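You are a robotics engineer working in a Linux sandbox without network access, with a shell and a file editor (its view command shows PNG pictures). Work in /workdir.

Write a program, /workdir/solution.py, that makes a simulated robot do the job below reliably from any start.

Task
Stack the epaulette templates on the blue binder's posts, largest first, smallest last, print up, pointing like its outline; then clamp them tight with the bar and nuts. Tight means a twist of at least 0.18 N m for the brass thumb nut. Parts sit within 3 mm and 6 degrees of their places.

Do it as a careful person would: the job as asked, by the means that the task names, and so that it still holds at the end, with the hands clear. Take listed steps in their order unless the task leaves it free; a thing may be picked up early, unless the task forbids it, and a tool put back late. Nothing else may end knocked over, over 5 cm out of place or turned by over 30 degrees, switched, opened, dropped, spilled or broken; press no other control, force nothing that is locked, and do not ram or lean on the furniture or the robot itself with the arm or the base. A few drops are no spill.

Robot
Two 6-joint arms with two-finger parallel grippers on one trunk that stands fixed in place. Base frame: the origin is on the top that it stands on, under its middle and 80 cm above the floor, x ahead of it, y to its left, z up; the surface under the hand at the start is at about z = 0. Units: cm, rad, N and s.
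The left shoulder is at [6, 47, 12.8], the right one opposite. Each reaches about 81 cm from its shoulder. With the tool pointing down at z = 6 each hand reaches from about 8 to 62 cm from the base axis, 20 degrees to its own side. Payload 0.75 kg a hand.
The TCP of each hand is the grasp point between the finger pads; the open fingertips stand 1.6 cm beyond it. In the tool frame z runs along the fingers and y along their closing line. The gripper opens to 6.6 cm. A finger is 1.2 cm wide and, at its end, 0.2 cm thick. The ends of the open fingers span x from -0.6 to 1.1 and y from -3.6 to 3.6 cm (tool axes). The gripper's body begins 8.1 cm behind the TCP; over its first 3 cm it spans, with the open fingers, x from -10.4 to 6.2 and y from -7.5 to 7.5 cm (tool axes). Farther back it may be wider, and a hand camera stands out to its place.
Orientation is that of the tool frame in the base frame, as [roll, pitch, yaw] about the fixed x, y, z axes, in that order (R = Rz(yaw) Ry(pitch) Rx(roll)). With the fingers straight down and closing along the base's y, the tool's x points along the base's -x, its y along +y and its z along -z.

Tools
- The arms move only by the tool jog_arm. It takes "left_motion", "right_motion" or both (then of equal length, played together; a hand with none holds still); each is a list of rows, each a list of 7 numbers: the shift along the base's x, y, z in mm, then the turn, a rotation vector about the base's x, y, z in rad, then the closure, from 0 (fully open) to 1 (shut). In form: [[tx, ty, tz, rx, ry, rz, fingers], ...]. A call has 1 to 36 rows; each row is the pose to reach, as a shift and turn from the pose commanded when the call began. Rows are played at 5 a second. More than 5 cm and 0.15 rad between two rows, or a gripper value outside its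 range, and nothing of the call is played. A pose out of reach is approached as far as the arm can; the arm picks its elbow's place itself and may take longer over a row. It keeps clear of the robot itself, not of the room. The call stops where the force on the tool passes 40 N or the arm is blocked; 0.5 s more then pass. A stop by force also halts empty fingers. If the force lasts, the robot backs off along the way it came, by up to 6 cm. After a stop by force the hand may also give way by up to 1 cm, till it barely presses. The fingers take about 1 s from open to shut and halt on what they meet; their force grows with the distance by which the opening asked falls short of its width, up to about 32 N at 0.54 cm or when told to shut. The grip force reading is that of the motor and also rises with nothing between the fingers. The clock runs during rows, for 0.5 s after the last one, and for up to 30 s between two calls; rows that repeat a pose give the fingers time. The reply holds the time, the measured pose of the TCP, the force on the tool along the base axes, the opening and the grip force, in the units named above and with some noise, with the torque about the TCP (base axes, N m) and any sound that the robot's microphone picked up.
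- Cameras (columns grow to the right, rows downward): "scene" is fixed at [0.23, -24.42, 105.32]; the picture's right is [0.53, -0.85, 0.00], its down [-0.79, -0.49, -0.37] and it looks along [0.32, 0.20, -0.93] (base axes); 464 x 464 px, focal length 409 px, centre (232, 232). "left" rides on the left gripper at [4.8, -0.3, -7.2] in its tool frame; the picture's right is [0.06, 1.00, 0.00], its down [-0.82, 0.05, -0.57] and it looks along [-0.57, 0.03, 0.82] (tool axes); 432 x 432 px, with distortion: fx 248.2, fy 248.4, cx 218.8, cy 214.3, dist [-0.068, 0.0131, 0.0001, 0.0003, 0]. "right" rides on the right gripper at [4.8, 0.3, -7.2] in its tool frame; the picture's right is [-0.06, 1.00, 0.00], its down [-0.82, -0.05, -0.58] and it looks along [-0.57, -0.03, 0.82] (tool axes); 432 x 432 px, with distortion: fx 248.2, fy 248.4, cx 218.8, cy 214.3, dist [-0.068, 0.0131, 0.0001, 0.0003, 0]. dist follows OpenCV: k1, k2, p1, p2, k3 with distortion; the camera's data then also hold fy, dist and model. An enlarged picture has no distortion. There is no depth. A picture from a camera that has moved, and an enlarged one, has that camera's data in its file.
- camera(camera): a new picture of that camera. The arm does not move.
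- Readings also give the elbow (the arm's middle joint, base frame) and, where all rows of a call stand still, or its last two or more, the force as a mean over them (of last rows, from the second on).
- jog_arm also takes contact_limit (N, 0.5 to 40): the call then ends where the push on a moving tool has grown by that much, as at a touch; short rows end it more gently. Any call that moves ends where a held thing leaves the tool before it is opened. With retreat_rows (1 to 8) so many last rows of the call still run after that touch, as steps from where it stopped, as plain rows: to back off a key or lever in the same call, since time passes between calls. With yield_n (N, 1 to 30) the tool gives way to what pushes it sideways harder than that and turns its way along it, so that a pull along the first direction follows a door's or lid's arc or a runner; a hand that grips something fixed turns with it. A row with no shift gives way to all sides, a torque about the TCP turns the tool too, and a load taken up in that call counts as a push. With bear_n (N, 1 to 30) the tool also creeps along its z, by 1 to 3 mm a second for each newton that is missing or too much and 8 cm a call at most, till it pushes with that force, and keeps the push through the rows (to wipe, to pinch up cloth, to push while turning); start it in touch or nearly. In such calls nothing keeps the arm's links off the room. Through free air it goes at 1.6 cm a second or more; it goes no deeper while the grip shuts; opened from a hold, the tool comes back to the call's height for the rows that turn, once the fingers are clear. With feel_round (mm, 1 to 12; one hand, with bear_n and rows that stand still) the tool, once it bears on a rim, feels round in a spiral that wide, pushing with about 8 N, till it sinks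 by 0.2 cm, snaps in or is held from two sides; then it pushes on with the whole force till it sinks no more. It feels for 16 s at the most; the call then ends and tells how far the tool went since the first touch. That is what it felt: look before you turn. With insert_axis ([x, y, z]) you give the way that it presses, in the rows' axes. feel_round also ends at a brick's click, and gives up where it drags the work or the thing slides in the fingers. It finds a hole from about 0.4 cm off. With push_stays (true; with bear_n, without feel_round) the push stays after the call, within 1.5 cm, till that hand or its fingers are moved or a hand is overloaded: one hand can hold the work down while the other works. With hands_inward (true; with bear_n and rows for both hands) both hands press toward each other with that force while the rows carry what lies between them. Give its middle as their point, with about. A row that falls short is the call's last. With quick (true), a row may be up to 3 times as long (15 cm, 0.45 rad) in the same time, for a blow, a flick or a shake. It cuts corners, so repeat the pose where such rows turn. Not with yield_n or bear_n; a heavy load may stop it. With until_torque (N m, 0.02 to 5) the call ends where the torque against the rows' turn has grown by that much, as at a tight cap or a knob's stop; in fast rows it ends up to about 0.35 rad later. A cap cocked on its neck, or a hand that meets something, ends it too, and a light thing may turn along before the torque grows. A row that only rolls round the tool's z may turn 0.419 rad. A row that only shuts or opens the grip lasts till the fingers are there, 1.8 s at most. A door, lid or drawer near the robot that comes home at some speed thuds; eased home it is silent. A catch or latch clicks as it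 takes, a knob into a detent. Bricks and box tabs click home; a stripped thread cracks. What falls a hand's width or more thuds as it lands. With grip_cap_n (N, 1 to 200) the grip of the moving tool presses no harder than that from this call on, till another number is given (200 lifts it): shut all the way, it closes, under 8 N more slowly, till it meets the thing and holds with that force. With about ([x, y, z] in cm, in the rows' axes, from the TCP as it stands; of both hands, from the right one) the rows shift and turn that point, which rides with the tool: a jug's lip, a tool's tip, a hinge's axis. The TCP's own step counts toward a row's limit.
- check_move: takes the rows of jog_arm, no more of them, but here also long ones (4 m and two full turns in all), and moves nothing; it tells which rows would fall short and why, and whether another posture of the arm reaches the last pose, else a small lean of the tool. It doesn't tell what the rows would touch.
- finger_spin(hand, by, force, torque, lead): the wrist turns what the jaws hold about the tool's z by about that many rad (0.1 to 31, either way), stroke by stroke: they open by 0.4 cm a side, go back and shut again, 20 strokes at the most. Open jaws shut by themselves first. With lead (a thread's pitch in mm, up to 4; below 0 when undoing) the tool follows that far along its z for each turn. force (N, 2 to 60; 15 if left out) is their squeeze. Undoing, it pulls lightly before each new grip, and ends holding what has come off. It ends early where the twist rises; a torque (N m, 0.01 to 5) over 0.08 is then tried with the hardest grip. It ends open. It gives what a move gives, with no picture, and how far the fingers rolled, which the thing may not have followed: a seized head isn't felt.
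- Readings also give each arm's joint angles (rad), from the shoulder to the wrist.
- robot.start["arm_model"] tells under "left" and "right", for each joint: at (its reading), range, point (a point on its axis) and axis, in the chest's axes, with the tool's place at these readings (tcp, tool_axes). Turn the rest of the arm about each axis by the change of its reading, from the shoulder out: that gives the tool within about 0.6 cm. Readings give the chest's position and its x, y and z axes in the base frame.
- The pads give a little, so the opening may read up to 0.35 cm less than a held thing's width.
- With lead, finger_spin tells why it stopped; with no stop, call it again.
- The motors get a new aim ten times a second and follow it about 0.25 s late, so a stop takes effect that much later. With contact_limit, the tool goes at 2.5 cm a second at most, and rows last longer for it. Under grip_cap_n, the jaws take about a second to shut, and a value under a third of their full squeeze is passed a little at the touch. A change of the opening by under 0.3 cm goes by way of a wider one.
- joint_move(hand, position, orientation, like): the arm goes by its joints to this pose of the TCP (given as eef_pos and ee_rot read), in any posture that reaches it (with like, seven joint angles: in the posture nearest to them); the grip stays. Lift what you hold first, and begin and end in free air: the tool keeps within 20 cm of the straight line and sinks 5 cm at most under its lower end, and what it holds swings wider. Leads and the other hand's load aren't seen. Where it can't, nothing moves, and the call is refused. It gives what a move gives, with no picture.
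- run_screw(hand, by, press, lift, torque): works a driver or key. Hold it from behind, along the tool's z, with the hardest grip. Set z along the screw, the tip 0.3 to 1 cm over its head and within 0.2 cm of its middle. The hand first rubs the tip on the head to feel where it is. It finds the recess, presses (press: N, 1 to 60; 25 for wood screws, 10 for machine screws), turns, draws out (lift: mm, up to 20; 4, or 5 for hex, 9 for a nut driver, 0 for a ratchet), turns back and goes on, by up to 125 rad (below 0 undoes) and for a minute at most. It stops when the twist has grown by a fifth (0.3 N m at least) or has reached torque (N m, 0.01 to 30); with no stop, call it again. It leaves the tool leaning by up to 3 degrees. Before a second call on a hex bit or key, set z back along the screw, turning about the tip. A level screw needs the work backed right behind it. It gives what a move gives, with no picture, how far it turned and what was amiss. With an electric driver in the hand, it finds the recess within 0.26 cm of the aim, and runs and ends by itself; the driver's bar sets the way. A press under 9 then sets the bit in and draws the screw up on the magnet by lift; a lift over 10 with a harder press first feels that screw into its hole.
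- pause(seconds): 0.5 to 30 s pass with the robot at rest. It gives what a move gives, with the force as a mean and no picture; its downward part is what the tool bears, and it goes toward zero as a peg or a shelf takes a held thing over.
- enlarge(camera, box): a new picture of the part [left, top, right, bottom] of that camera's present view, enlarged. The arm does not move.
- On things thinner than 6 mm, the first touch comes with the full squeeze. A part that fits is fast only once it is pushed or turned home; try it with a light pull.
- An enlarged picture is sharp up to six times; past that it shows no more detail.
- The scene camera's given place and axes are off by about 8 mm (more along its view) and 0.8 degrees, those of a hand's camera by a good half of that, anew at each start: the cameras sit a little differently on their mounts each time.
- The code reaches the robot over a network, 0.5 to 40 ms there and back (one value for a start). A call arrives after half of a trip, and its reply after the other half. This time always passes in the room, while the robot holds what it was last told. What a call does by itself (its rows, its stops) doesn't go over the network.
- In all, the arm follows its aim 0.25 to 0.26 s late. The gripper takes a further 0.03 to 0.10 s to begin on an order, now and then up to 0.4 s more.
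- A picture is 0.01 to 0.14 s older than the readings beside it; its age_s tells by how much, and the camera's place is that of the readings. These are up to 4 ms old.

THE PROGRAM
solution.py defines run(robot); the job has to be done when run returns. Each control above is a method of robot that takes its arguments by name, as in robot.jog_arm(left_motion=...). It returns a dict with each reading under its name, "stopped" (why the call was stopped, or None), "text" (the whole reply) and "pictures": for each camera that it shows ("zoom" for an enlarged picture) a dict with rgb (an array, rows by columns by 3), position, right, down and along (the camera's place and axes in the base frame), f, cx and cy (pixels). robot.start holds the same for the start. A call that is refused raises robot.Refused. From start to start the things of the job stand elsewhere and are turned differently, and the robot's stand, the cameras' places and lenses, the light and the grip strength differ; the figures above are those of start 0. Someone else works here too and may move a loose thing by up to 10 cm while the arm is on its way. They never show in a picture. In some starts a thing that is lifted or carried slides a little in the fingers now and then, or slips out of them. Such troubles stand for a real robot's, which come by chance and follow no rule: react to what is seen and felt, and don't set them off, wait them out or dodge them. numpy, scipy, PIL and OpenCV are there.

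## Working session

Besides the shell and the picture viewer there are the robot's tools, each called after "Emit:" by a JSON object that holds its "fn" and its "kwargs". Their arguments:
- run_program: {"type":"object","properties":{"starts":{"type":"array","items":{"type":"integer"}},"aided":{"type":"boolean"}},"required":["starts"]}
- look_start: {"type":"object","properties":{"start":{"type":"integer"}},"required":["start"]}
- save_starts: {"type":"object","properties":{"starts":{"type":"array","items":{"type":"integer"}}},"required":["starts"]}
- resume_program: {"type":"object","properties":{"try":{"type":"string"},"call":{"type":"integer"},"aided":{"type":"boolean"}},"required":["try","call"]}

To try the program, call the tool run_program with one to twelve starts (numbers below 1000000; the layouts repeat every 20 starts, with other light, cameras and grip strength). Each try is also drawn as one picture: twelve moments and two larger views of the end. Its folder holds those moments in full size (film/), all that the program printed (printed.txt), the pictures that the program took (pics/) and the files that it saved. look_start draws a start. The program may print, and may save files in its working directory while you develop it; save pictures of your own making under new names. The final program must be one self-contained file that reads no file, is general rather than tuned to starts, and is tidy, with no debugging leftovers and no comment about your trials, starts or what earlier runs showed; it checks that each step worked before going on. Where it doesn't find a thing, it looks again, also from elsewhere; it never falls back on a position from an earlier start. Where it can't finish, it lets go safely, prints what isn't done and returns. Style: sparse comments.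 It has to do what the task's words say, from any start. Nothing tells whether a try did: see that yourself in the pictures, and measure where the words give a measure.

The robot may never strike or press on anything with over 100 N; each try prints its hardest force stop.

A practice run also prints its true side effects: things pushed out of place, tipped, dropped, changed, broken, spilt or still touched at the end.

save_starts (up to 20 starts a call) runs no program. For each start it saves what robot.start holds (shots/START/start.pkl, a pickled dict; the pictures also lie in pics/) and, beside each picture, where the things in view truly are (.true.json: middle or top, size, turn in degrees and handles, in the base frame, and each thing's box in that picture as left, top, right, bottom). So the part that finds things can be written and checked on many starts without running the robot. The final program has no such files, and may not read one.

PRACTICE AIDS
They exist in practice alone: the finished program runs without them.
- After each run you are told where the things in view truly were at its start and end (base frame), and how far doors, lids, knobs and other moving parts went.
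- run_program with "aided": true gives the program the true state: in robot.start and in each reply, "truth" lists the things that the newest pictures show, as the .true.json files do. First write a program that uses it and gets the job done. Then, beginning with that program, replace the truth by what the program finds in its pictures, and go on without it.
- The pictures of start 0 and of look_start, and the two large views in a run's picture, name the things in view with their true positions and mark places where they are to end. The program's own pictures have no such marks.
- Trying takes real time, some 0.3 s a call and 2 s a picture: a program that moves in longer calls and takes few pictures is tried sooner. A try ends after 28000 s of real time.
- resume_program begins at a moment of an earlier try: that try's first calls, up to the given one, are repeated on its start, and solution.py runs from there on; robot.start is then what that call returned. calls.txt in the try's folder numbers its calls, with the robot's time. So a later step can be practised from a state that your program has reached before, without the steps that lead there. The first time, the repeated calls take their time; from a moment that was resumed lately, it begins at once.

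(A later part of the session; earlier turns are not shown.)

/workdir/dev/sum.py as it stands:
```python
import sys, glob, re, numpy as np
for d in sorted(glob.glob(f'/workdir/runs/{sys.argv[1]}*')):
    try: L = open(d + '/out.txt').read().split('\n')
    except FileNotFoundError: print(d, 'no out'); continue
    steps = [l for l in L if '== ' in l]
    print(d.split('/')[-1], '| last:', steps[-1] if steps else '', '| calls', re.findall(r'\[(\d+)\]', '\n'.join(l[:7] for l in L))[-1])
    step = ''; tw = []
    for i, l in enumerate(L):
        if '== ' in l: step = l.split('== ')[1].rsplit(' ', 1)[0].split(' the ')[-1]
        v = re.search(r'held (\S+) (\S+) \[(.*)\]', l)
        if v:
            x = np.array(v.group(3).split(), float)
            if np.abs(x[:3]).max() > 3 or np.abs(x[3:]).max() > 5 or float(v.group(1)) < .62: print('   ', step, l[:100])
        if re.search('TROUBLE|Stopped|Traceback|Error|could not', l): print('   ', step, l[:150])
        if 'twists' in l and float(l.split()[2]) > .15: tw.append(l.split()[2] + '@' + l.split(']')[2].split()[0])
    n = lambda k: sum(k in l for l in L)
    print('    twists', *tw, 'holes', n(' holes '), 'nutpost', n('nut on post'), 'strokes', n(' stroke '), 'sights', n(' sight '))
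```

Emit:
{"fn": "run_program", "kwargs": {"starts": [52,41,44,54,58,43,53,55,48,49,59,45]}}

```text
start 52: the program ran to its end; ended at 762 s after 617 calls; force stops 0; side effects: none; picture: runs/022_start52/film.png
truly, at the start (base frame, cm): epaulette template middle [31.5, 20.8, 1.9], turned -90.0 degrees; epaulette template middle [23.5, -22.8, 1.9], turned -90.0 degrees; epaulette template middle [39.5, -22.8, 1.9], turned -90.0 degrees; epaulette template middle [23.5, 20.8, 1.9], turned -90.0 degrees; epaulette template middle [39.5, 20.8, 1.9], turned -90.0 degrees; epaulette template middle [31.5, -22.8, 1.9], turned -90.0 degrees; clamp bar middle [24.0, -1.0, 2.1], turned -90.0 degrees; brass thumb nut middle [26.2, 8.0, 1.6], turned 159.0 degrees; brass thumb nut middle [21.1, -9.2, 1.6], turned -40.0 degrees; template binder middle [34.5, -1.0, 3.9], turned -90.0 degrees; template board middle [31.5, -1.0, 0.9], turned -90.0 degrees; rubber stamp middle [43.0, 36.0, 3.9], turned 115.0 degrees; iron pattern weight middle [24.0, 35.0, 2.4], turned 90.0 degrees; iron pattern weight middle [31.5, 39.5, 2.4], turned 90.0 degrees; eraser middle [55.0, 35.0, 0.6], turned 140.0 degrees; pencil middle [60.0, 23.0, 0.4], turned 158.0 degrees
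truly, at the end (base frame, cm): epaulette template middle [34.5, -0.9, 2.3], turned -91.0 degrees; epaulette template middle [34.5, -1.0, 2.7], turned -91.0 degrees; epaulette template middle [34.5, -1.1, 3.1], turned -91.0 degrees; epaulette template middle [34.5, -0.9, 3.5], turned -90.0 degrees; epaulette template middle [34.4, -1.0, 3.9], turned -90.0 degrees; epaulette template middle [34.5, -1.1, 4.3], turned -91.0 degrees; clamp bar middle [34.5, -1.0, 4.9], turned -90.0 degrees; brass thumb nut middle [34.5, 2.0, 6.0], turned 145.0 degrees; brass thumb nut middle [34.5, -4.0, 6.0], turned -69.0 degrees; pen pot middle [25.0, 49.0, 4.9], turned 90.0 degrees; blank pattern card middle [31.3, -51.5, 0.1], turned 90.0 degrees; iron pattern weight middle [31.5, 39.5, 2.4], turned 90.0 degrees; ink pad middle [42.0, 47.5, 0.8], turned 90.0 degrees; iron pattern weight middle [24.0, 35.0, 2.4], turned 90.0 degrees; rubber stamp middle [43.0, 36.0, 3.9], turned 115.0 degrees; cuff tab pattern middle [53.5, -52.9, 0.1], turned 90.0 degrees

start 41: the program ran to its end; ended at 861 s after 703 calls; force stops 0; side effects: none; picture: runs/022_start41/film.png
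truly, at the start (base frame, cm): epaulette template middle [31.5, 25.8, 1.9], turned -90.0 degrees; epaulette template middle [23.5, -17.8, 1.9], turned -90.0 degrees; epaulette template middle [39.5, -17.8, 1.9], turned -90.0 degrees; epaulette template middle [23.5, 25.8, 1.9], turned -90.0 degrees; epaulette template middle [39.5, 25.8, 1.9], turned -90.0 degrees; epaulette template middle [31.5, -17.8, 1.9], turned -90.0 degrees; clamp bar middle [24.0, 4.0, 2.1], turned -90.0 degrees; brass thumb nut middle [52.6, 11.6, 0.7], turned -157.0 degrees; brass thumb nut middle [20.2, -8.3, 1.6], turned -89.0 degrees; template binder middle [34.5, 4.0, 3.9], turned -90.0 degrees; template board middle [31.5, 4.0, 0.9], turned -90.0 degrees; iron pattern weight middle [24.0, 40.0, 2.4], turned 90.0 degrees; iron pattern weight middle [31.5, 44.5, 2.4], turned 90.0 degrees; tape measure middle [57.4, -29.7, 0.8], its own corners [[62.9, -55.5, 1.2], [50.6, 6.6, 1.6], [50.6, 6.5, 0.0], [62.8, -54.4, 0.0]], 50% lying open; pencil middle [60.0, 28.0, 0.4], turned 158.0 degrees; eraser middle [55.0, 40.0, 0.6], turned 140.0 degrees
truly, at the end (base frame, cm): epaulette template middle [34.4, 4.3, 2.3], turned -91.0 degrees; epaulette template middle [34.4, 4.3, 2.7], turned -90.0 degrees; epaulette template middle [34.4, 4.2, 3.1], turned -90.0 degrees; epaulette template middle [34.4, 4.2, 3.5], turned -91.0 degrees; epaulette template middle [34.5, 4.2, 3.9], turned -91.0 degrees; epaulette template middle [34.4, 4.3, 4.3], turned -90.0 degrees; clamp bar middle [34.3, 4.2, 4.9], turned -91.0 degrees; brass thumb nut middle [34.4, 1.2, 6.0], turned 159.0 degrees; brass thumb nut middle [34.4, 7.2, 6.0], turned -88.0 degrees; pen pot middle [25.0, 54.0, 4.9], turned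 90.0 degrees; iron pattern weight middle [31.5, 44.5, 2.4], turned 90.0 degrees; blank pattern card middle [31.3, -46.5, 0.1], turned 90.0 degrees; iron pattern weight middle [24.0, 40.0, 2.4], turned 90.0 degrees; ink pad middle [42.0, 52.5, 0.8], turned 90.0 degrees; cuff tab pattern middle [53.5, -47.9, 0.1], turned 90.0 degrees; waist tab pattern middle [54.6, -47.2, 0.3], turned 90.0 degrees

start 44: the program ran to its end; ended at 739 s after 621 calls; force stops 0; side effects: none; picture: runs/022_start44/film.png
truly, at the start (base frame, cm): epaulette template middle [26.5, 25.8, 1.9], turned -90.0 degrees; epaulette template middle [18.5, -17.8, 1.9], turned -90.0 degrees; epaulette template middle [34.5, -17.8, 1.9], turned -90.0 degrees; epaulette template middle [18.5, 25.8, 1.9], turned -90.0 degrees; epaulette template middle [34.5, 25.8, 1.9], turned -90.0 degrees; epaulette template middle [26.5, -17.8, 1.9], turned -90.0 degrees; clamp bar middle [19.0, 4.0, 2.1], turned -90.0 degrees; brass thumb nut middle [37.0, 2.2, 1.6], turned -125.0 degrees; brass thumb nut middle [15.7, -6.2, 1.6], turned -72.0 degrees; cuff tab pattern middle [48.5, -47.9, 0.1], turned 90.0 degrees; pocket facing pattern middle [49.2, -47.1, 0.2], turned 90.0 degrees; waist tab pattern middle [49.5, -47.2, 0.3], turned 90.0 degrees; pocket flap pattern middle [51.0, -42.9, 0.4], turned 90.0 degrees; blank pattern card middle [26.2, -46.5, 0.1], turned 90.0 degrees; foil wrapped pen middle [55.9, -56.2, 0.5], turned 172.0 degrees; amber ballpoint pen middle [55.6, -57.2, 0.4], turned 173.0 degrees
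truly, at the end (base frame, cm): epaulette template middle [29.5, 4.1, 2.3], turned -90.0 degrees; epaulette template middle [29.4, 4.1, 2.7], turned -90.0 degrees; epaulette template middle [29.5, 4.1, 3.1], turned -90.0 degrees; epaulette template middle [29.5, 4.1, 3.5], turned -90.0 degrees; epaulette template middle [29.5, 4.2, 3.9], turned -90.0 degrees; epaulette template middle [29.5, 4.1, 4.3], turned -91.0 degrees; clamp bar middle [29.5, 4.1, 4.9], turned -91.0 degrees; brass thumb nut middle [29.4, 1.1, 6.0], turned -156.0 degrees; brass thumb nut middle [29.5, 7.1, 6.0], turned -68.0 degrees; pen pot middle [20.0, 54.0, 4.9], turned 90.0 degrees; iron pattern weight middle [26.5, 44.5, 2.4], turned 90.0 degrees; blank pattern card middle [26.2, -46.5, 0.1], turned 90.0 degrees; ink pad middle [37.0, 52.5, 0.8], turned 90.0 degrees; rubber stamp middle [38.0, 41.0, 3.9], turned 115.0 degrees; iron pattern weight middle [19.0, 40.0, 2.4], turned 90.0 degrees; cuff tab pattern middle [48.5, -47.9, 0.1], turned 90.0 degrees

start 54: the program ran to its end; ended at 776 s after 665 calls; force stops 0; side effects: none; picture: runs/022_start54/film.png
truly, at the start (base frame, cm): epaulette template middle [31.5, 35.8, 1.9], turned -90.0 degrees; epaulette template middle [23.5, -7.8, 1.9], turned -90.0 degrees; epaulette template middle [39.5, -7.8, 1.9], turned -90.0 degrees; epaulette template middle [23.5, 35.8, 1.9], turned -90.0 degrees; epaulette template middle [39.5, 35.8, 1.9], turned -90.0 degrees; epaulette template middle [31.5, -7.8, 1.9], turned -90.0 degrees; clamp bar middle [24.0, 14.0, 2.1], turned -90.0 degrees; brass thumb nut middle [26.1, 3.0, 1.6], turned -33.0 degrees; brass thumb nut middle [33.8, 0.7, 1.6], turned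 77.0 degrees; template binder middle [34.5, 14.0, 3.9], turned -90.0 degrees; template board middle [31.5, 14.0, 0.9], turned -90.0 degrees; iron pattern weight middle [24.0, 50.0, 2.4], turned 90.0 degrees; rubber stamp middle [43.0, 51.0, 3.9], turned 115.0 degrees; tape measure middle [57.4, -19.7, 0.8], its own corners [[62.9, -45.5, 1.2], [50.6, 16.6, 1.6], [50.6, 16.5, 0.0], [62.8, -44.4, 0.0]], 50% lying open; iron pattern weight middle [31.5, 54.5, 2.4], turned 90.0 degrees; blank pattern card middle [31.2, -36.5, 0.1], turned 90.0 degrees
truly, at the end (base frame, cm): epaulette template middle [34.4, 14.0, 2.3], turned -89.0 degrees; epaulette template middle [34.4, 14.0, 2.7], turned -89.0 degrees; epaulette template middle [34.4, 14.0, 3.1], turned -91.0 degrees; epaulette template middle [34.4, 14.0, 3.5], turned -90.0 degrees; epaulette template middle [34.3, 14.1, 3.9], turned -90.0 degrees; epaulette template middle [34.4, 14.0, 4.3], turned -91.0 degrees; clamp bar middle [34.3, 14.1, 4.9], turned -90.0 degrees; brass thumb nut middle [34.4, 17.0, 6.0], turned -22.0 degrees; brass thumb nut middle [34.4, 11.0, 6.0], turned 15.0 degrees; iron pattern weight middle [31.5, 54.5, 2.4], turned 90.0 degrees; iron pattern weight middle [24.0, 50.0, 2.4], turned 90.0 degrees; pen pot middle [25.0, 64.0, 4.9], turned 90.0 degrees; rubber stamp middle [43.0, 51.0, 3.9], turned 115.0 degrees; blank pattern card middle [31.2, -36.5, 0.1], turned 90.0 degrees; ink pad middle [42.0, 62.5, 0.8], turned 90.0 degrees; cuff tab pattern middle [53.5, -37.9, 0.1], turned 90.0 degrees

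start 58: the program ran to its end; ended at 814 s after 681 calls; force stops 0; side effects: none; picture: runs/022_start58/film.png
truly, at the start (base frame, cm): epaulette template middle [31.5, 30.8, 1.9], turned -90.0 degrees; epaulette template middle [23.5, -12.8, 1.9], turned -90.0 degrees; epaulette template middle [39.5, -12.8, 1.9], turned -90.0 degrees; epaulette template middle [23.5, 30.8, 1.9], turned -90.0 degrees; epaulette template middle [39.5, 30.8, 1.9], turned -90.0 degrees; epaulette template middle [31.5, -12.8, 1.9], turned -90.0 degrees; clamp bar middle [24.0, 9.0, 2.1], turned -90.0 degrees; brass thumb nut middle [44.0, 16.4, 1.2], turned 118.0 degrees; brass thumb nut middle [25.6, -1.4, 1.6], turned -135.0 degrees; template binder middle [34.5, 9.0, 3.9], turned -90.0 degrees; template board middle [31.5, 9.0, 0.9], turned -90.0 degrees; iron pattern weight middle [24.0, 45.0, 2.4], turned 90.0 degrees; rubber stamp middle [43.0, 46.0, 3.9], turned 115.0 degrees; iron pattern weight middle [31.5, 49.5, 2.4], turned 90.0 degrees; tape measure middle [57.4, -24.7, 0.8], its own corners [[62.9, -50.5, 1.2], [50.6, 11.6, 1.6], [50.6, 11.5, 0.0], [62.8, -49.4, 0.0]], 50% lying open; pen pot middle [25.0, 59.0, 4.9], turned 90.0 degrees
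truly, at the end (base frame, cm): epaulette template middle [34.3, 9.1, 2.3], turned -90.0 degrees; epaulette template middle [34.4, 9.1, 2.7], turned -90.0 degrees; epaulette template middle [34.4, 9.1, 3.1], turned -90.0 degrees; epaulette template middle [34.3, 9.2, 3.5], turned -90.0 degrees; epaulette template middle [34.4, 9.1, 3.9], turned -89.0 degrees; epaulette template middle [34.4, 9.1, 4.3], turned -89.0 degrees; clamp bar middle [34.4, 9.2, 4.9], turned -90.0 degrees; brass thumb nut middle [34.4, 6.2, 6.0], turned 96.0 degrees; brass thumb nut middle [34.4, 12.2, 6.0], turned -135.0 degrees; pen pot middle [25.0, 59.0, 4.9], turned 90.0 degrees; iron pattern weight middle [31.5, 49.5, 2.4], turned 90.0 degrees; iron pattern weight middle [24.0, 45.0, 2.4], turned 90.0 degrees; blank pattern card middle [31.3, -41.5, 0.1], turned 90.0 degrees; rubber stamp middle [43.0, 46.0, 3.9], turned 115.0 degrees; ink pad middle [42.0, 57.5, 0.8], turned 90.0 degrees; cuff tab pattern middle [53.5, -42.9, 0.1], turned 90.0 degrees

start 43: the program ran to its end; ended at 749 s after 639 calls; force stops 0; side effects: none; picture: runs/022_start43/film.png
truly, at the start (base frame, cm): epaulette template middle [26.5, 35.8, 1.9], turned -90.0 degrees; epaulette template middle [18.5, -7.8, 1.9], turned -90.0 degrees; epaulette template middle [34.5, -7.8, 1.9], turned -90.0 degrees; epaulette template middle [18.5, 35.8, 1.9], turned -90.0 degrees; epaulette template middle [34.5, 35.8, 1.9], turned -90.0 degrees; epaulette template middle [26.5, -7.8, 1.9], turned -90.0 degrees; clamp bar middle [19.0, 14.0, 2.1], turned -90.0 degrees; brass thumb nut middle [38.2, 20.6, 1.6], turned -124.0 degrees; brass thumb nut middle [15.9, 23.8, 1.6], turned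 61.0 degrees; cuff tab pattern middle [48.5, -37.9, 0.1], turned 90.0 degrees; waist tab pattern middle [49.5, -37.2, 0.3], turned 90.0 degrees; pocket facing pattern middle [49.2, -37.1, 0.2], turned 90.0 degrees; foil wrapped pen middle [55.9, -46.2, 0.5], turned 172.0 degrees; amber ballpoint pen middle [55.6, -47.2, 0.4], turned 173.0 degrees; blank pattern card middle [26.2, -36.5, 0.1], turned 90.0 degrees; pocket flap pattern middle [51.0, -32.9, 0.4], turned 90.0 degrees
truly, at the end (base frame, cm): epaulette template middle [29.3, 14.2, 2.3], turned -90.0 degrees; epaulette template middle [29.4, 14.2, 2.7], turned -90.0 degrees; epaulette template middle [29.4, 14.2, 3.1], turned -90.0 degrees; epaulette template middle [29.4, 14.2, 3.5], turned -90.0 degrees; epaulette template middle [29.4, 14.2, 3.9], turned -90.0 degrees; epaulette template middle [29.4, 14.2, 4.3], turned -90.0 degrees; clamp bar middle [29.4, 14.1, 4.9], turned -90.0 degrees; brass thumb nut middle [29.4, 11.2, 6.0], turned -159.0 degrees; brass thumb nut middle [29.4, 17.2, 6.0], turned 51.0 degrees; rubber stamp middle [38.0, 51.0, 3.9], turned 115.0 degrees; iron pattern weight middle [26.5, 54.5, 2.4], turned 90.0 degrees; iron pattern weight middle [19.0, 50.0, 2.4], turned 90.0 degrees; pen pot middle [20.0, 64.0, 4.9], turned 90.0 degrees; ink pad middle [37.0, 62.5, 0.8], turned 90.0 degrees; blank pattern card middle [26.2, -36.5, 0.1], turned 90.0 degrees; eraser middle [50.0, 50.0, 0.6], turned 140.0 degrees

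start 53: the program ran to its end; ended at 715 s after 598 calls; force stops 0; side effects: none; picture: runs/022_start53/film.png
truly, at the start (base frame, cm): epaulette template middle [26.5, 35.8, 1.9], turned -90.0 degrees; epaulette template middle [18.5, -7.8, 1.9], turned -90.0 degrees; epaulette template middle [34.5, -7.8, 1.9], turned -90.0 degrees; epaulette template middle [18.5, 35.8, 1.9], turned -90.0 degrees; epaulette template middle [34.5, 35.8, 1.9], turned -90.0 degrees; epaulette template middle [26.5, -7.8, 1.9], turned -90.0 degrees; clamp bar middle [19.0, 14.0, 2.1], turned -90.0 degrees; brass thumb nut middle [17.8, 3.5, 1.6], turned -121.0 degrees; brass thumb nut middle [37.5, 9.9, 1.6], turned 58.0 degrees; cuff tab pattern middle [48.5, -37.9, 0.1], turned 90.0 degrees; waist tab pattern middle [49.5, -37.2, 0.3], turned 90.0 degrees; pocket facing pattern middle [49.2, -37.1, 0.2], turned 90.0 degrees; foil wrapped pen middle [55.9, -46.2, 0.5], turned 172.0 degrees; amber ballpoint pen middle [55.6, -47.2, 0.4], turned 173.0 degrees; pocket flap pattern middle [51.0, -32.9, 0.4], turned 90.0 degrees; blank pattern card middle [26.2, -36.5, 0.1], turned 90.0 degrees
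truly, at the end (base frame, cm): epaulette template middle [29.4, 14.2, 2.3], turned -90.0 degrees; epaulette template middle [29.5, 14.1, 2.7], turned -91.0 degrees; epaulette template middle [29.5, 14.1, 3.1], turned -90.0 degrees; epaulette template middle [29.4, 14.1, 3.5], turned -90.0 degrees; epaulette template middle [29.4, 14.1, 3.9], turned -90.0 degrees; epaulette template middle [29.4, 14.1, 4.3], turned -90.0 degrees; clamp bar middle [29.4, 14.0, 4.9], turned -91.0 degrees; brass thumb nut middle [29.5, 17.1, 6.0], turned -114.0 degrees; brass thumb nut middle [29.4, 11.1, 6.0], turned 30.0 degrees; rubber stamp middle [38.0, 51.0, 3.9], turned 115.0 degrees; iron pattern weight middle [26.5, 54.5, 2.4], turned 90.0 degrees; iron pattern weight middle [19.0, 50.0, 2.4], turned 90.0 degrees; pen pot middle [20.0, 64.0, 4.9], turned 90.0 degrees; ink pad middle [37.0, 62.5, 0.8], turned 90.0 degrees; blank pattern card middle [26.2, -36.5, 0.1], turned 90.0 degrees; eraser middle [50.0, 50.0, 0.6], turned 140.0 degrees

start 55: the program ran to its end; ended at 765 s after 667 calls; force stops 0; side effects: none; picture: runs/022_start55/film.png
truly, at the start (base frame, cm): epaulette template middle [26.5, 35.8, 1.9], turned -90.0 degrees; epaulette template middle [18.5, -7.8, 1.9], turned -90.0 degrees; epaulette template middle [34.5, -7.8, 1.9], turned -90.0 degrees; epaulette template middle [18.5, 35.8, 1.9], turned -90.0 degrees; epaulette template middle [34.5, 35.8, 1.9], turned -90.0 degrees; epaulette template middle [26.5, -7.8, 1.9], turned -90.0 degrees; clamp bar middle [19.0, 14.0, 2.1], turned -90.0 degrees; brass thumb nut middle [21.3, 22.4, 1.6], turned 64.0 degrees; brass thumb nut middle [35.5, 26.1, 1.6], turned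 -122.0 degrees; cuff tab pattern middle [48.5, -37.9, 0.1], turned 90.0 degrees; waist tab pattern middle [49.5, -37.2, 0.3], turned 90.0 degrees; pocket facing pattern middle [49.2, -37.1, 0.2], turned 90.0 degrees; foil wrapped pen middle [55.9, -46.2, 0.5], turned 172.0 degrees; amber ballpoint pen middle [55.6, -47.2, 0.4], turned 173.0 degrees; blank pattern card middle [26.2, -36.5, 0.1], turned 90.0 degrees; pocket flap pattern middle [51.0, -32.9, 0.4], turned 90.0 degrees
truly, at the end (base frame, cm): epaulette template middle [29.1, 14.3, 2.3], turned -90.0 degrees; epaulette template middle [29.2, 14.4, 2.7], turned -90.0 degrees; epaulette template middle [29.2, 14.3, 3.1], turned -90.0 degrees; epaulette template middle [29.1, 14.4, 3.5], turned -89.0 degrees; epaulette template middle [29.1, 14.4, 3.9], turned -89.0 degrees; epaulette template middle [29.2, 14.4, 4.3], turned -89.0 degrees; clamp bar middle [29.2, 14.3, 4.9], turned -90.0 degrees; brass thumb nut middle [29.2, 17.4, 6.0], turned 33.0 degrees; brass thumb nut middle [29.2, 11.4, 6.0], turned -164.0 degrees; rubber stamp middle [38.0, 51.0, 3.9], turned 115.0 degrees; iron pattern weight middle [26.5, 54.5, 2.4], turned 90.0 degrees; iron pattern weight middle [19.0, 50.0, 2.4], turned 90.0 degrees; pen pot middle [20.0, 64.0, 4.9], turned 90.0 degrees; ink pad middle [37.0, 62.5, 0.8], turned 90.0 degrees; blank pattern card middle [26.2, -36.5, 0.1], turned 90.0 degrees; eraser middle [50.0, 50.0, 0.6], turned 140.0 degrees

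start 48: the program ran to its end; ended at 731 s after 608 calls; force stops 0; side effects: none; picture: runs/022_start48/film.png
truly, at the start (base frame, cm): epaulette template middle [26.5, 35.8, 1.9], turned -90.0 degrees; epaulette template middle [18.5, -7.8, 1.9], turned -90.0 degrees; epaulette template middle [34.5, -7.8, 1.9], turned -90.0 degrees; epaulette template middle [18.5, 35.8, 1.9], turned -90.0 degrees; epaulette template middle [34.5, 35.8, 1.9], turned -90.0 degrees; epaulette template middle [26.5, -7.8, 1.9], turned -90.0 degrees; clamp bar middle [19.0, 14.0, 2.1], turned -90.0 degrees; brass thumb nut middle [42.8, 36.9, 0.7], turned -4.0 degrees; brass thumb nut middle [23.7, 2.1, 1.6], turned 81.0 degrees; cuff tab pattern middle [48.5, -37.9, 0.1], turned 90.0 degrees; waist tab pattern middle [49.5, -37.2, 0.3], turned 90.0 degrees; pocket facing pattern middle [49.2, -37.1, 0.2], turned 90.0 degrees; rubber stamp middle [38.0, 51.0, 3.9], turned 115.0 degrees; foil wrapped pen middle [55.9, -46.2, 0.5], turned 172.0 degrees; amber ballpoint pen middle [55.6, -47.2, 0.4], turned 173.0 degrees; blank pattern card middle [26.2, -36.5, 0.1], turned 90.0 degrees
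truly, at the end (base frame, cm): epaulette template middle [29.3, 14.2, 2.3], turned -90.0 degrees; epaulette template middle [29.4, 14.2, 2.7], turned -90.0 degrees; epaulette template middle [29.3, 14.1, 3.1], turned -90.0 degrees; epaulette template middle [29.4, 14.1, 3.5], turned -90.0 degrees; epaulette template middle [29.3, 14.2, 3.9], turned -90.0 degrees; epaulette template middle [29.4, 14.1, 4.3], turned -91.0 degrees; clamp bar middle [29.3, 14.2, 4.9], turned -90.0 degrees; brass thumb nut middle [29.4, 11.1, 6.0], turned -68.0 degrees; brass thumb nut middle [29.4, 17.1, 6.0], turned 65.0 degrees; rubber stamp middle [38.0, 51.0, 3.9], turned 115.0 degrees; iron pattern weight middle [26.5, 54.5, 2.4], turned 90.0 degrees; iron pattern weight middle [19.0, 50.0, 2.4], turned 90.0 degrees; pen pot middle [20.0, 64.0, 4.9], turned 90.0 degrees; ink pad middle [37.0, 62.5, 0.8], turned 90.0 degrees; blank pattern card middle [26.2, -36.5, 0.1], turned 90.0 degrees; curved wooden ruler middle [48.0, -62.0, 0.4], turned 90.0 degrees

start 49: the program ran to its end; ended at 736 s after 639 calls; force stops 0; side effects: none; picture: runs/022_start49/film.png
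truly, at the start (base frame, cm): epaulette template middle [26.5, 35.8, 1.9], turned -90.0 degrees; epaulette template middle [18.5, -7.8, 1.9], turned -90.0 degrees; epaulette template middle [34.5, -7.8, 1.9], turned -90.0 degrees; epaulette template middle [18.5, 35.8, 1.9], turned -90.0 degrees; epaulette template middle [34.5, 35.8, 1.9], turned -90.0 degrees; epaulette template middle [26.5, -7.8, 1.9], turned -90.0 degrees; clamp bar middle [19.0, 14.0, 2.1], turned -90.0 degrees; brass thumb nut middle [36.4, 1.8, 1.6], turned -44.0 degrees; brass thumb nut middle [21.2, 3.1, 1.6], turned -54.0 degrees; cuff tab pattern middle [48.5, -37.9, 0.1], turned 90.0 degrees; waist tab pattern middle [49.5, -37.2, 0.3], turned 90.0 degrees; pocket facing pattern middle [49.2, -37.1, 0.2], turned 90.0 degrees; rubber stamp middle [38.0, 51.0, 3.9], turned 115.0 degrees; foil wrapped pen middle [55.9, -46.2, 0.5], turned 172.0 degrees; amber ballpoint pen middle [55.6, -47.2, 0.4], turned 173.0 degrees; blank pattern card middle [26.2, -36.5, 0.1], turned 90.0 degrees
truly, at the end (base frame, cm): epaulette template middle [29.4, 14.1, 2.3], turned -90.0 degrees; epaulette template middle [29.4, 14.0, 2.7], turned -90.0 degrees; epaulette template middle [29.4, 14.1, 3.1], turned -90.0 degrees; epaulette template middle [29.4, 14.2, 3.5], turned -90.0 degrees; epaulette template middle [29.4, 14.0, 3.9], turned -90.0 degrees; epaulette template middle [29.4, 14.0, 4.3], turned -90.0 degrees; clamp bar middle [29.5, 14.2, 4.9], turned -90.0 degrees; brass thumb nut middle [29.4, 11.1, 6.0], turned -63.0 degrees; brass thumb nut middle [29.4, 17.1, 6.0], turned -52.0 degrees; rubber stamp middle [38.0, 51.0, 3.9], turned 115.0 degrees; iron pattern weight middle [26.5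, 54.5, 2.4], turned 90.0 degrees; iron pattern weight middle [19.0, 50.0, 2.4], turned 90.0 degrees; pen pot middle [20.0, 64.0, 4.9], turned 90.0 degrees; ink pad middle [37.0, 62.5, 0.8], turned 90.0 degrees; blank pattern card middle [26.2, -36.5, 0.1], turned 90.0 degrees; eraser middle [50.0, 50.0, 0.6], turned 140.0 degrees

start 59: the program ran to its end; ended at 520 s after 405 calls; force stops 0; side effects: none; picture: runs/022_start59/film.png
truly, at the start (base frame, cm): epaulette template middle [31.5, 30.8, 1.9], turned -90.0 degrees; epaulette template middle [23.5, -12.8, 1.9], turned -90.0 degrees; epaulette template middle [39.5, -12.8, 1.9], turned -90.0 degrees; epaulette template middle [23.5, 30.8, 1.9], turned -90.0 degrees; epaulette template middle [39.5, 30.8, 1.9], turned -90.0 degrees; epaulette template middle [31.5, -12.8, 1.9], turned -90.0 degrees; clamp bar middle [24.0, 9.0, 2.1], turned -90.0 degrees; brass thumb nut middle [50.1, 22.2, 0.7], turned -104.0 degrees; brass thumb nut middle [21.5, -1.0, 1.6], turned 124.0 degrees; blank pattern card middle [31.2, -41.5, 0.1], turned 90.0 degrees; cuff tab pattern middle [53.5, -42.9, 0.1], turned 90.0 degrees; waist tab pattern middle [54.5, -42.2, 0.3], turned 90.0 degrees; pocket facing pattern middle [54.2, -42.1, 0.2], turned 90.0 degrees; pocket flap pattern middle [56.0, -37.9, 0.4], turned 90.0 degrees; foil wrapped pen middle [60.9, -51.2, 0.5], turned 172.0 degrees; amber ballpoint pen middle [60.6, -52.2, 0.4], turned 173.0 degrees
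truly, at the end (base frame, cm): epaulette template middle [34.4, 9.1, 2.3], turned -91.0 degrees; epaulette template middle [34.4, 9.1, 2.7], turned -91.0 degrees; epaulette template middle [34.5, 8.9, 3.1], turned -89.0 degrees; epaulette template middle [34.5, 9.0, 3.5], turned -89.0 degrees; epaulette template middle [34.4, 9.0, 3.9], turned -90.0 degrees; epaulette template middle [34.5, 9.0, 4.3], turned -90.0 degrees; clamp bar middle [22.2, 9.5, 1.8], turned -91.0 degrees; brass thumb nut middle [50.1, 22.2, 0.7], turned -104.0 degrees; brass thumb nut middle [21.5, -1.0, 1.6], turned 124.0 degrees; pen pot middle [25.0, 59.0, 4.9], turned 90.0 degrees; iron pattern weight middle [31.5, 49.5, 2.4], turned 90.0 degrees; iron pattern weight middle [24.0, 45.0, 2.4], turned 90.0 degrees; rubber stamp middle [43.0, 46.0, 3.9], turned 115.0 degrees; blank pattern card middle [31.2, -41.5, 0.1], turned 90.0 degrees; ink pad middle [42.0, 57.5, 0.8], turned 90.0 degrees; waist tab pattern middle [54.5, -42.2, 0.3], turned 90.0 degrees

start 45: the program ran to its end; ended at 28 s after 17 calls; force stops 0; side effects: none; picture: runs/022_start45/film.png
truly, at the start (base frame, cm): epaulette template middle [31.5, 30.8, 1.9], turned -90.0 degrees; epaulette template middle [23.5, -12.8, 1.9], turned -90.0 degrees; epaulette template middle [39.5, -12.8, 1.9], turned -90.0 degrees; epaulette template middle [23.5, 30.8, 1.9], turned -90.0 degrees; epaulette template middle [39.5, 30.8, 1.9], turned -90.0 degrees; epaulette template middle [31.5, -12.8, 1.9], turned -90.0 degrees; clamp bar middle [24.0, 9.0, 2.1], turned -90.0 degrees; brass thumb nut middle [37.4, 22.0, 1.6], turned 12.0 degrees; brass thumb nut middle [26.6, -0.1, 1.6], turned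 -31.0 degrees; template binder middle [34.5, 9.0, 3.9], turned -90.0 degrees; template board middle [31.5, 9.0, 0.9], turned -90.0 degrees; rubber stamp middle [43.0, 46.0, 3.9], turned 115.0 degrees; iron pattern weight middle [24.0, 45.0, 2.4], turned 90.0 degrees; iron pattern weight middle [31.5, 49.5, 2.4], turned 90.0 degrees; pen pot middle [25.0, 59.0, 4.9], turned 90.0 degrees; eraser middle [55.0, 45.0, 0.6], turned 140.0 degrees
truly, at the end (base frame, cm): epaulette template middle [31.5, 30.8, 1.9], turned -90.0 degrees; epaulette template middle [23.5, -12.8, 1.9], turned -90.0 degrees; epaulette template middle [39.5, -12.8, 1.9], turned -90.0 degrees; epaulette template middle [23.5, 30.8, 1.9], turned -90.0 degrees; epaulette template middle [39.5, 30.8, 1.9], turned -90.0 degrees; epaulette template middle [31.5, -12.8, 1.9], turned -90.0 degrees; clamp bar middle [24.0, 9.0, 2.1], turned -90.0 degrees; brass thumb nut middle [37.4, 22.0, 1.6], turned 12.0 degrees; brass thumb nut middle [26.6, -0.1, 1.6], turned -31.0 degrees; iron pattern weight middle [31.5, 49.5, 2.4], turned 90.0 degrees; iron pattern weight middle [24.0, 45.0, 2.4], turned 90.0 degrees; blank pattern card middle [31.2, -41.5, 0.1], turned 90.0 degrees; cuff tab pattern middle [53.5, -42.9, 0.1], turned 90.0 degrees; waist tab pattern middle [54.5, -42.2, 0.3], turned 90.0 degrees; pocket facing pattern middle [54.2, -42.1, 0.2], turned 90.0 degrees; pocket flap pattern middle [56.0, -37.9, 0.4], turned 90.0 degrees
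```

```bash
cd /workdir && python3 dev/sum.py 022; cat runs/022_start45/out.txt; cat runs/022_start45/printed.txt | tail -30
```

```text
022_start41 | last: [674] == check that the first nut is still tight 832.4 | calls 698
    twists 0.29@32.7 0.30@33.1 0.39@33.0 holes 36 nutpost 3 strokes 17 sights 14
022_start43 | last: [615] == check that the first nut is still tight 723.7 | calls 634
    template M [221]   held 0.95 0.68 [-0.3 -0.   1.1  0.4 -5.2  0.2] label 0.96
    twists 0.31@32.7 0.32@33.2 0.31@32.9 holes 30 nutpost 2 strokes 17 sights 14
022_start44 | last: [590] == check that the first nut is still tight 707.5 | calls 615
    template L [154]   held 1.00 0.97 [-3.8  0.  -0.5 -0.3 -0.1 -0.1] label 0.98
    twists 0.32@33.4 0.30@33.2 0.31@33.1 holes 30 nutpost 2 strokes 17 sights 14
022_start45 | last: [0] == find the binder 0.0 | calls 14
    binder [14] Stopped: the left hand's camera does not find the binder. Not done: find the binder, stack the template 3XL, stack the template 2XL, stack the te
    twists holes 0 nutpost 0 strokes 0 sights 0
022_start48 | last: [583] == check that the first nut is still tight 706.1 | calls 603
    first nut [319]   held 0.80 0.80 [-0.9  0.   0.4  0.8  6.1 -0. ]
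    twists 0.30@29.2 0.28@28.5 0.41@28.8 holes 35 nutpost 2 strokes 17 sights 14
022_start49 | last: [612] == check that the first nut is still tight 711.8 | calls 634
    twists 0.27@31.4 0.26@31.3 0.31@31.1 holes 29 nutpost 2 strokes 17 sights 14
022_start52 | last: [585] == check that the first nut is still tight 716.8 | calls 611
    template M [189]   held 1.00 0.83 [-3.2  0.1 -0.2 -0.5  0.3  0.1] label 0.98
    first nut [272] TROUBLE the nut is not where it was
    twists 0.31@31.3 0.30@31.2 0.39@31.6 holes 29 nutpost 3 strokes 17 sights 14
022_start53 | last: [572] == check that the first nut is still tight 688.1 | calls 593
    twists 0.31@32.9 0.32@32.7 0.31@32.8 holes 29 nutpost 2 strokes 17 sights 14
022_start54 | last: [639] == check that the first nut is still tight 749.4 | calls 659
    first nut [317] TROUBLE the nut is not where it was
    first nut [347]   held 0.98 0.80 [-2.1  0.2 -0.3  0.4 15.8  0. ]
    twists 0.29@33.2 0.30@33.2 0.33@32.7 holes 33 nutpost 2 strokes 17 sights 14
022_start55 | last: [642] == check that the first nut is still tight 741.7 | calls 662
    template M [221]   held 1.00 1.00 [ 0.1 -0.1 -1.1  0.1  5.8 -0.2] label 0.95
    first nut [301] TROUBLE the nut is not where it was
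    second nut [356]   held 0.98 0.83 [-2.3 -0.   0.9  0.5 12.4  0.2]
    twists 0.31@33.0 0.32@32.7 0.42@33.1 holes 29 nutpost 3 strokes 17 sights 14
022_start58 | last: [656] == check that the first nut is still tight 786.8 | calls 675
    second nut [358]   held 0.96 0.83 [-0.4  1.4  3.9  6.2 -1.4 -0.2]
    twists 0.28@32.7 0.27@32.9 0.29@32.7 holes 32 nutpost 4 strokes 17 sights 14
022_start59 | last: [267] == stack the clamp bar 331.8 | calls 404
    clamp bar [279] TROUBLE the left arm was stopped in row 2 (left hand): the held thing left the tool; the commanded pose is now the measured one
    clamp bar [298] TROUBLE the clamp bar is not where it was
    clamp bar [314] TROUBLE the clamp bar is not where it was
    clamp bar [330] TROUBLE the clamp bar is not where it was
    clamp bar [346] TROUBLE the clamp bar is not where it was
    clamp bar [362] TROUBLE the clamp bar is not where it was
    clamp bar [378] TROUBLE the clamp bar is not where it was
    clamp bar [394] TROUBLE the clamp bar is not where it was
    clamp bar [404] Stopped: the clamp bar is not on the posts. Not done: stack the clamp bar, put on the first nut, put on the second nut, tighten the first nut, t
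    twists holes 28 nutpost 0 strokes 0 sights 28
[0] == find the binder 0.0
[6] binder 0.6855571269989014 [35.5  7.8  2.1] -89.71887338539251
[8]   binder left 0.50 1.00 [-19.7  19.6  -5.8   0.4   0.7   0.1]
[10]   binder left 0.43 0.98 [-27.6  -2.3  -5.9   0.1   0.5   0.5]
[12]   binder left 0.51 0.88 [-14.2  19.8 -10.6  -0.2   2.7   0.7]
[14]   binder left 0.50 1.00 [-7.1 23.2 -5.4 -0.3  2.3  1. ]
[14] Stopped: the left hand's camera does not find the binder. Not done: find the binder, stack the template 3XL, stack the template 2XL, stack the template XL, stack the template L, stack the template M, stack the template S, stack the clamp bar, put on the first nut, put on the second nut, tighten the first nut, tighten the second nut, check that the first nut is still tight.
```

```bash
cd /workdir; wc -l src/*.py
```

```text
   89 src/a_head.py
  114 src/b_shapes.py
  200 src/c_vision.py
  332 src/d_arm.py
  144 src/e_find.py
  252 src/f_job.py
  216 src/g_flats.py
  293 src/h_nuts.py
 1640 total
```

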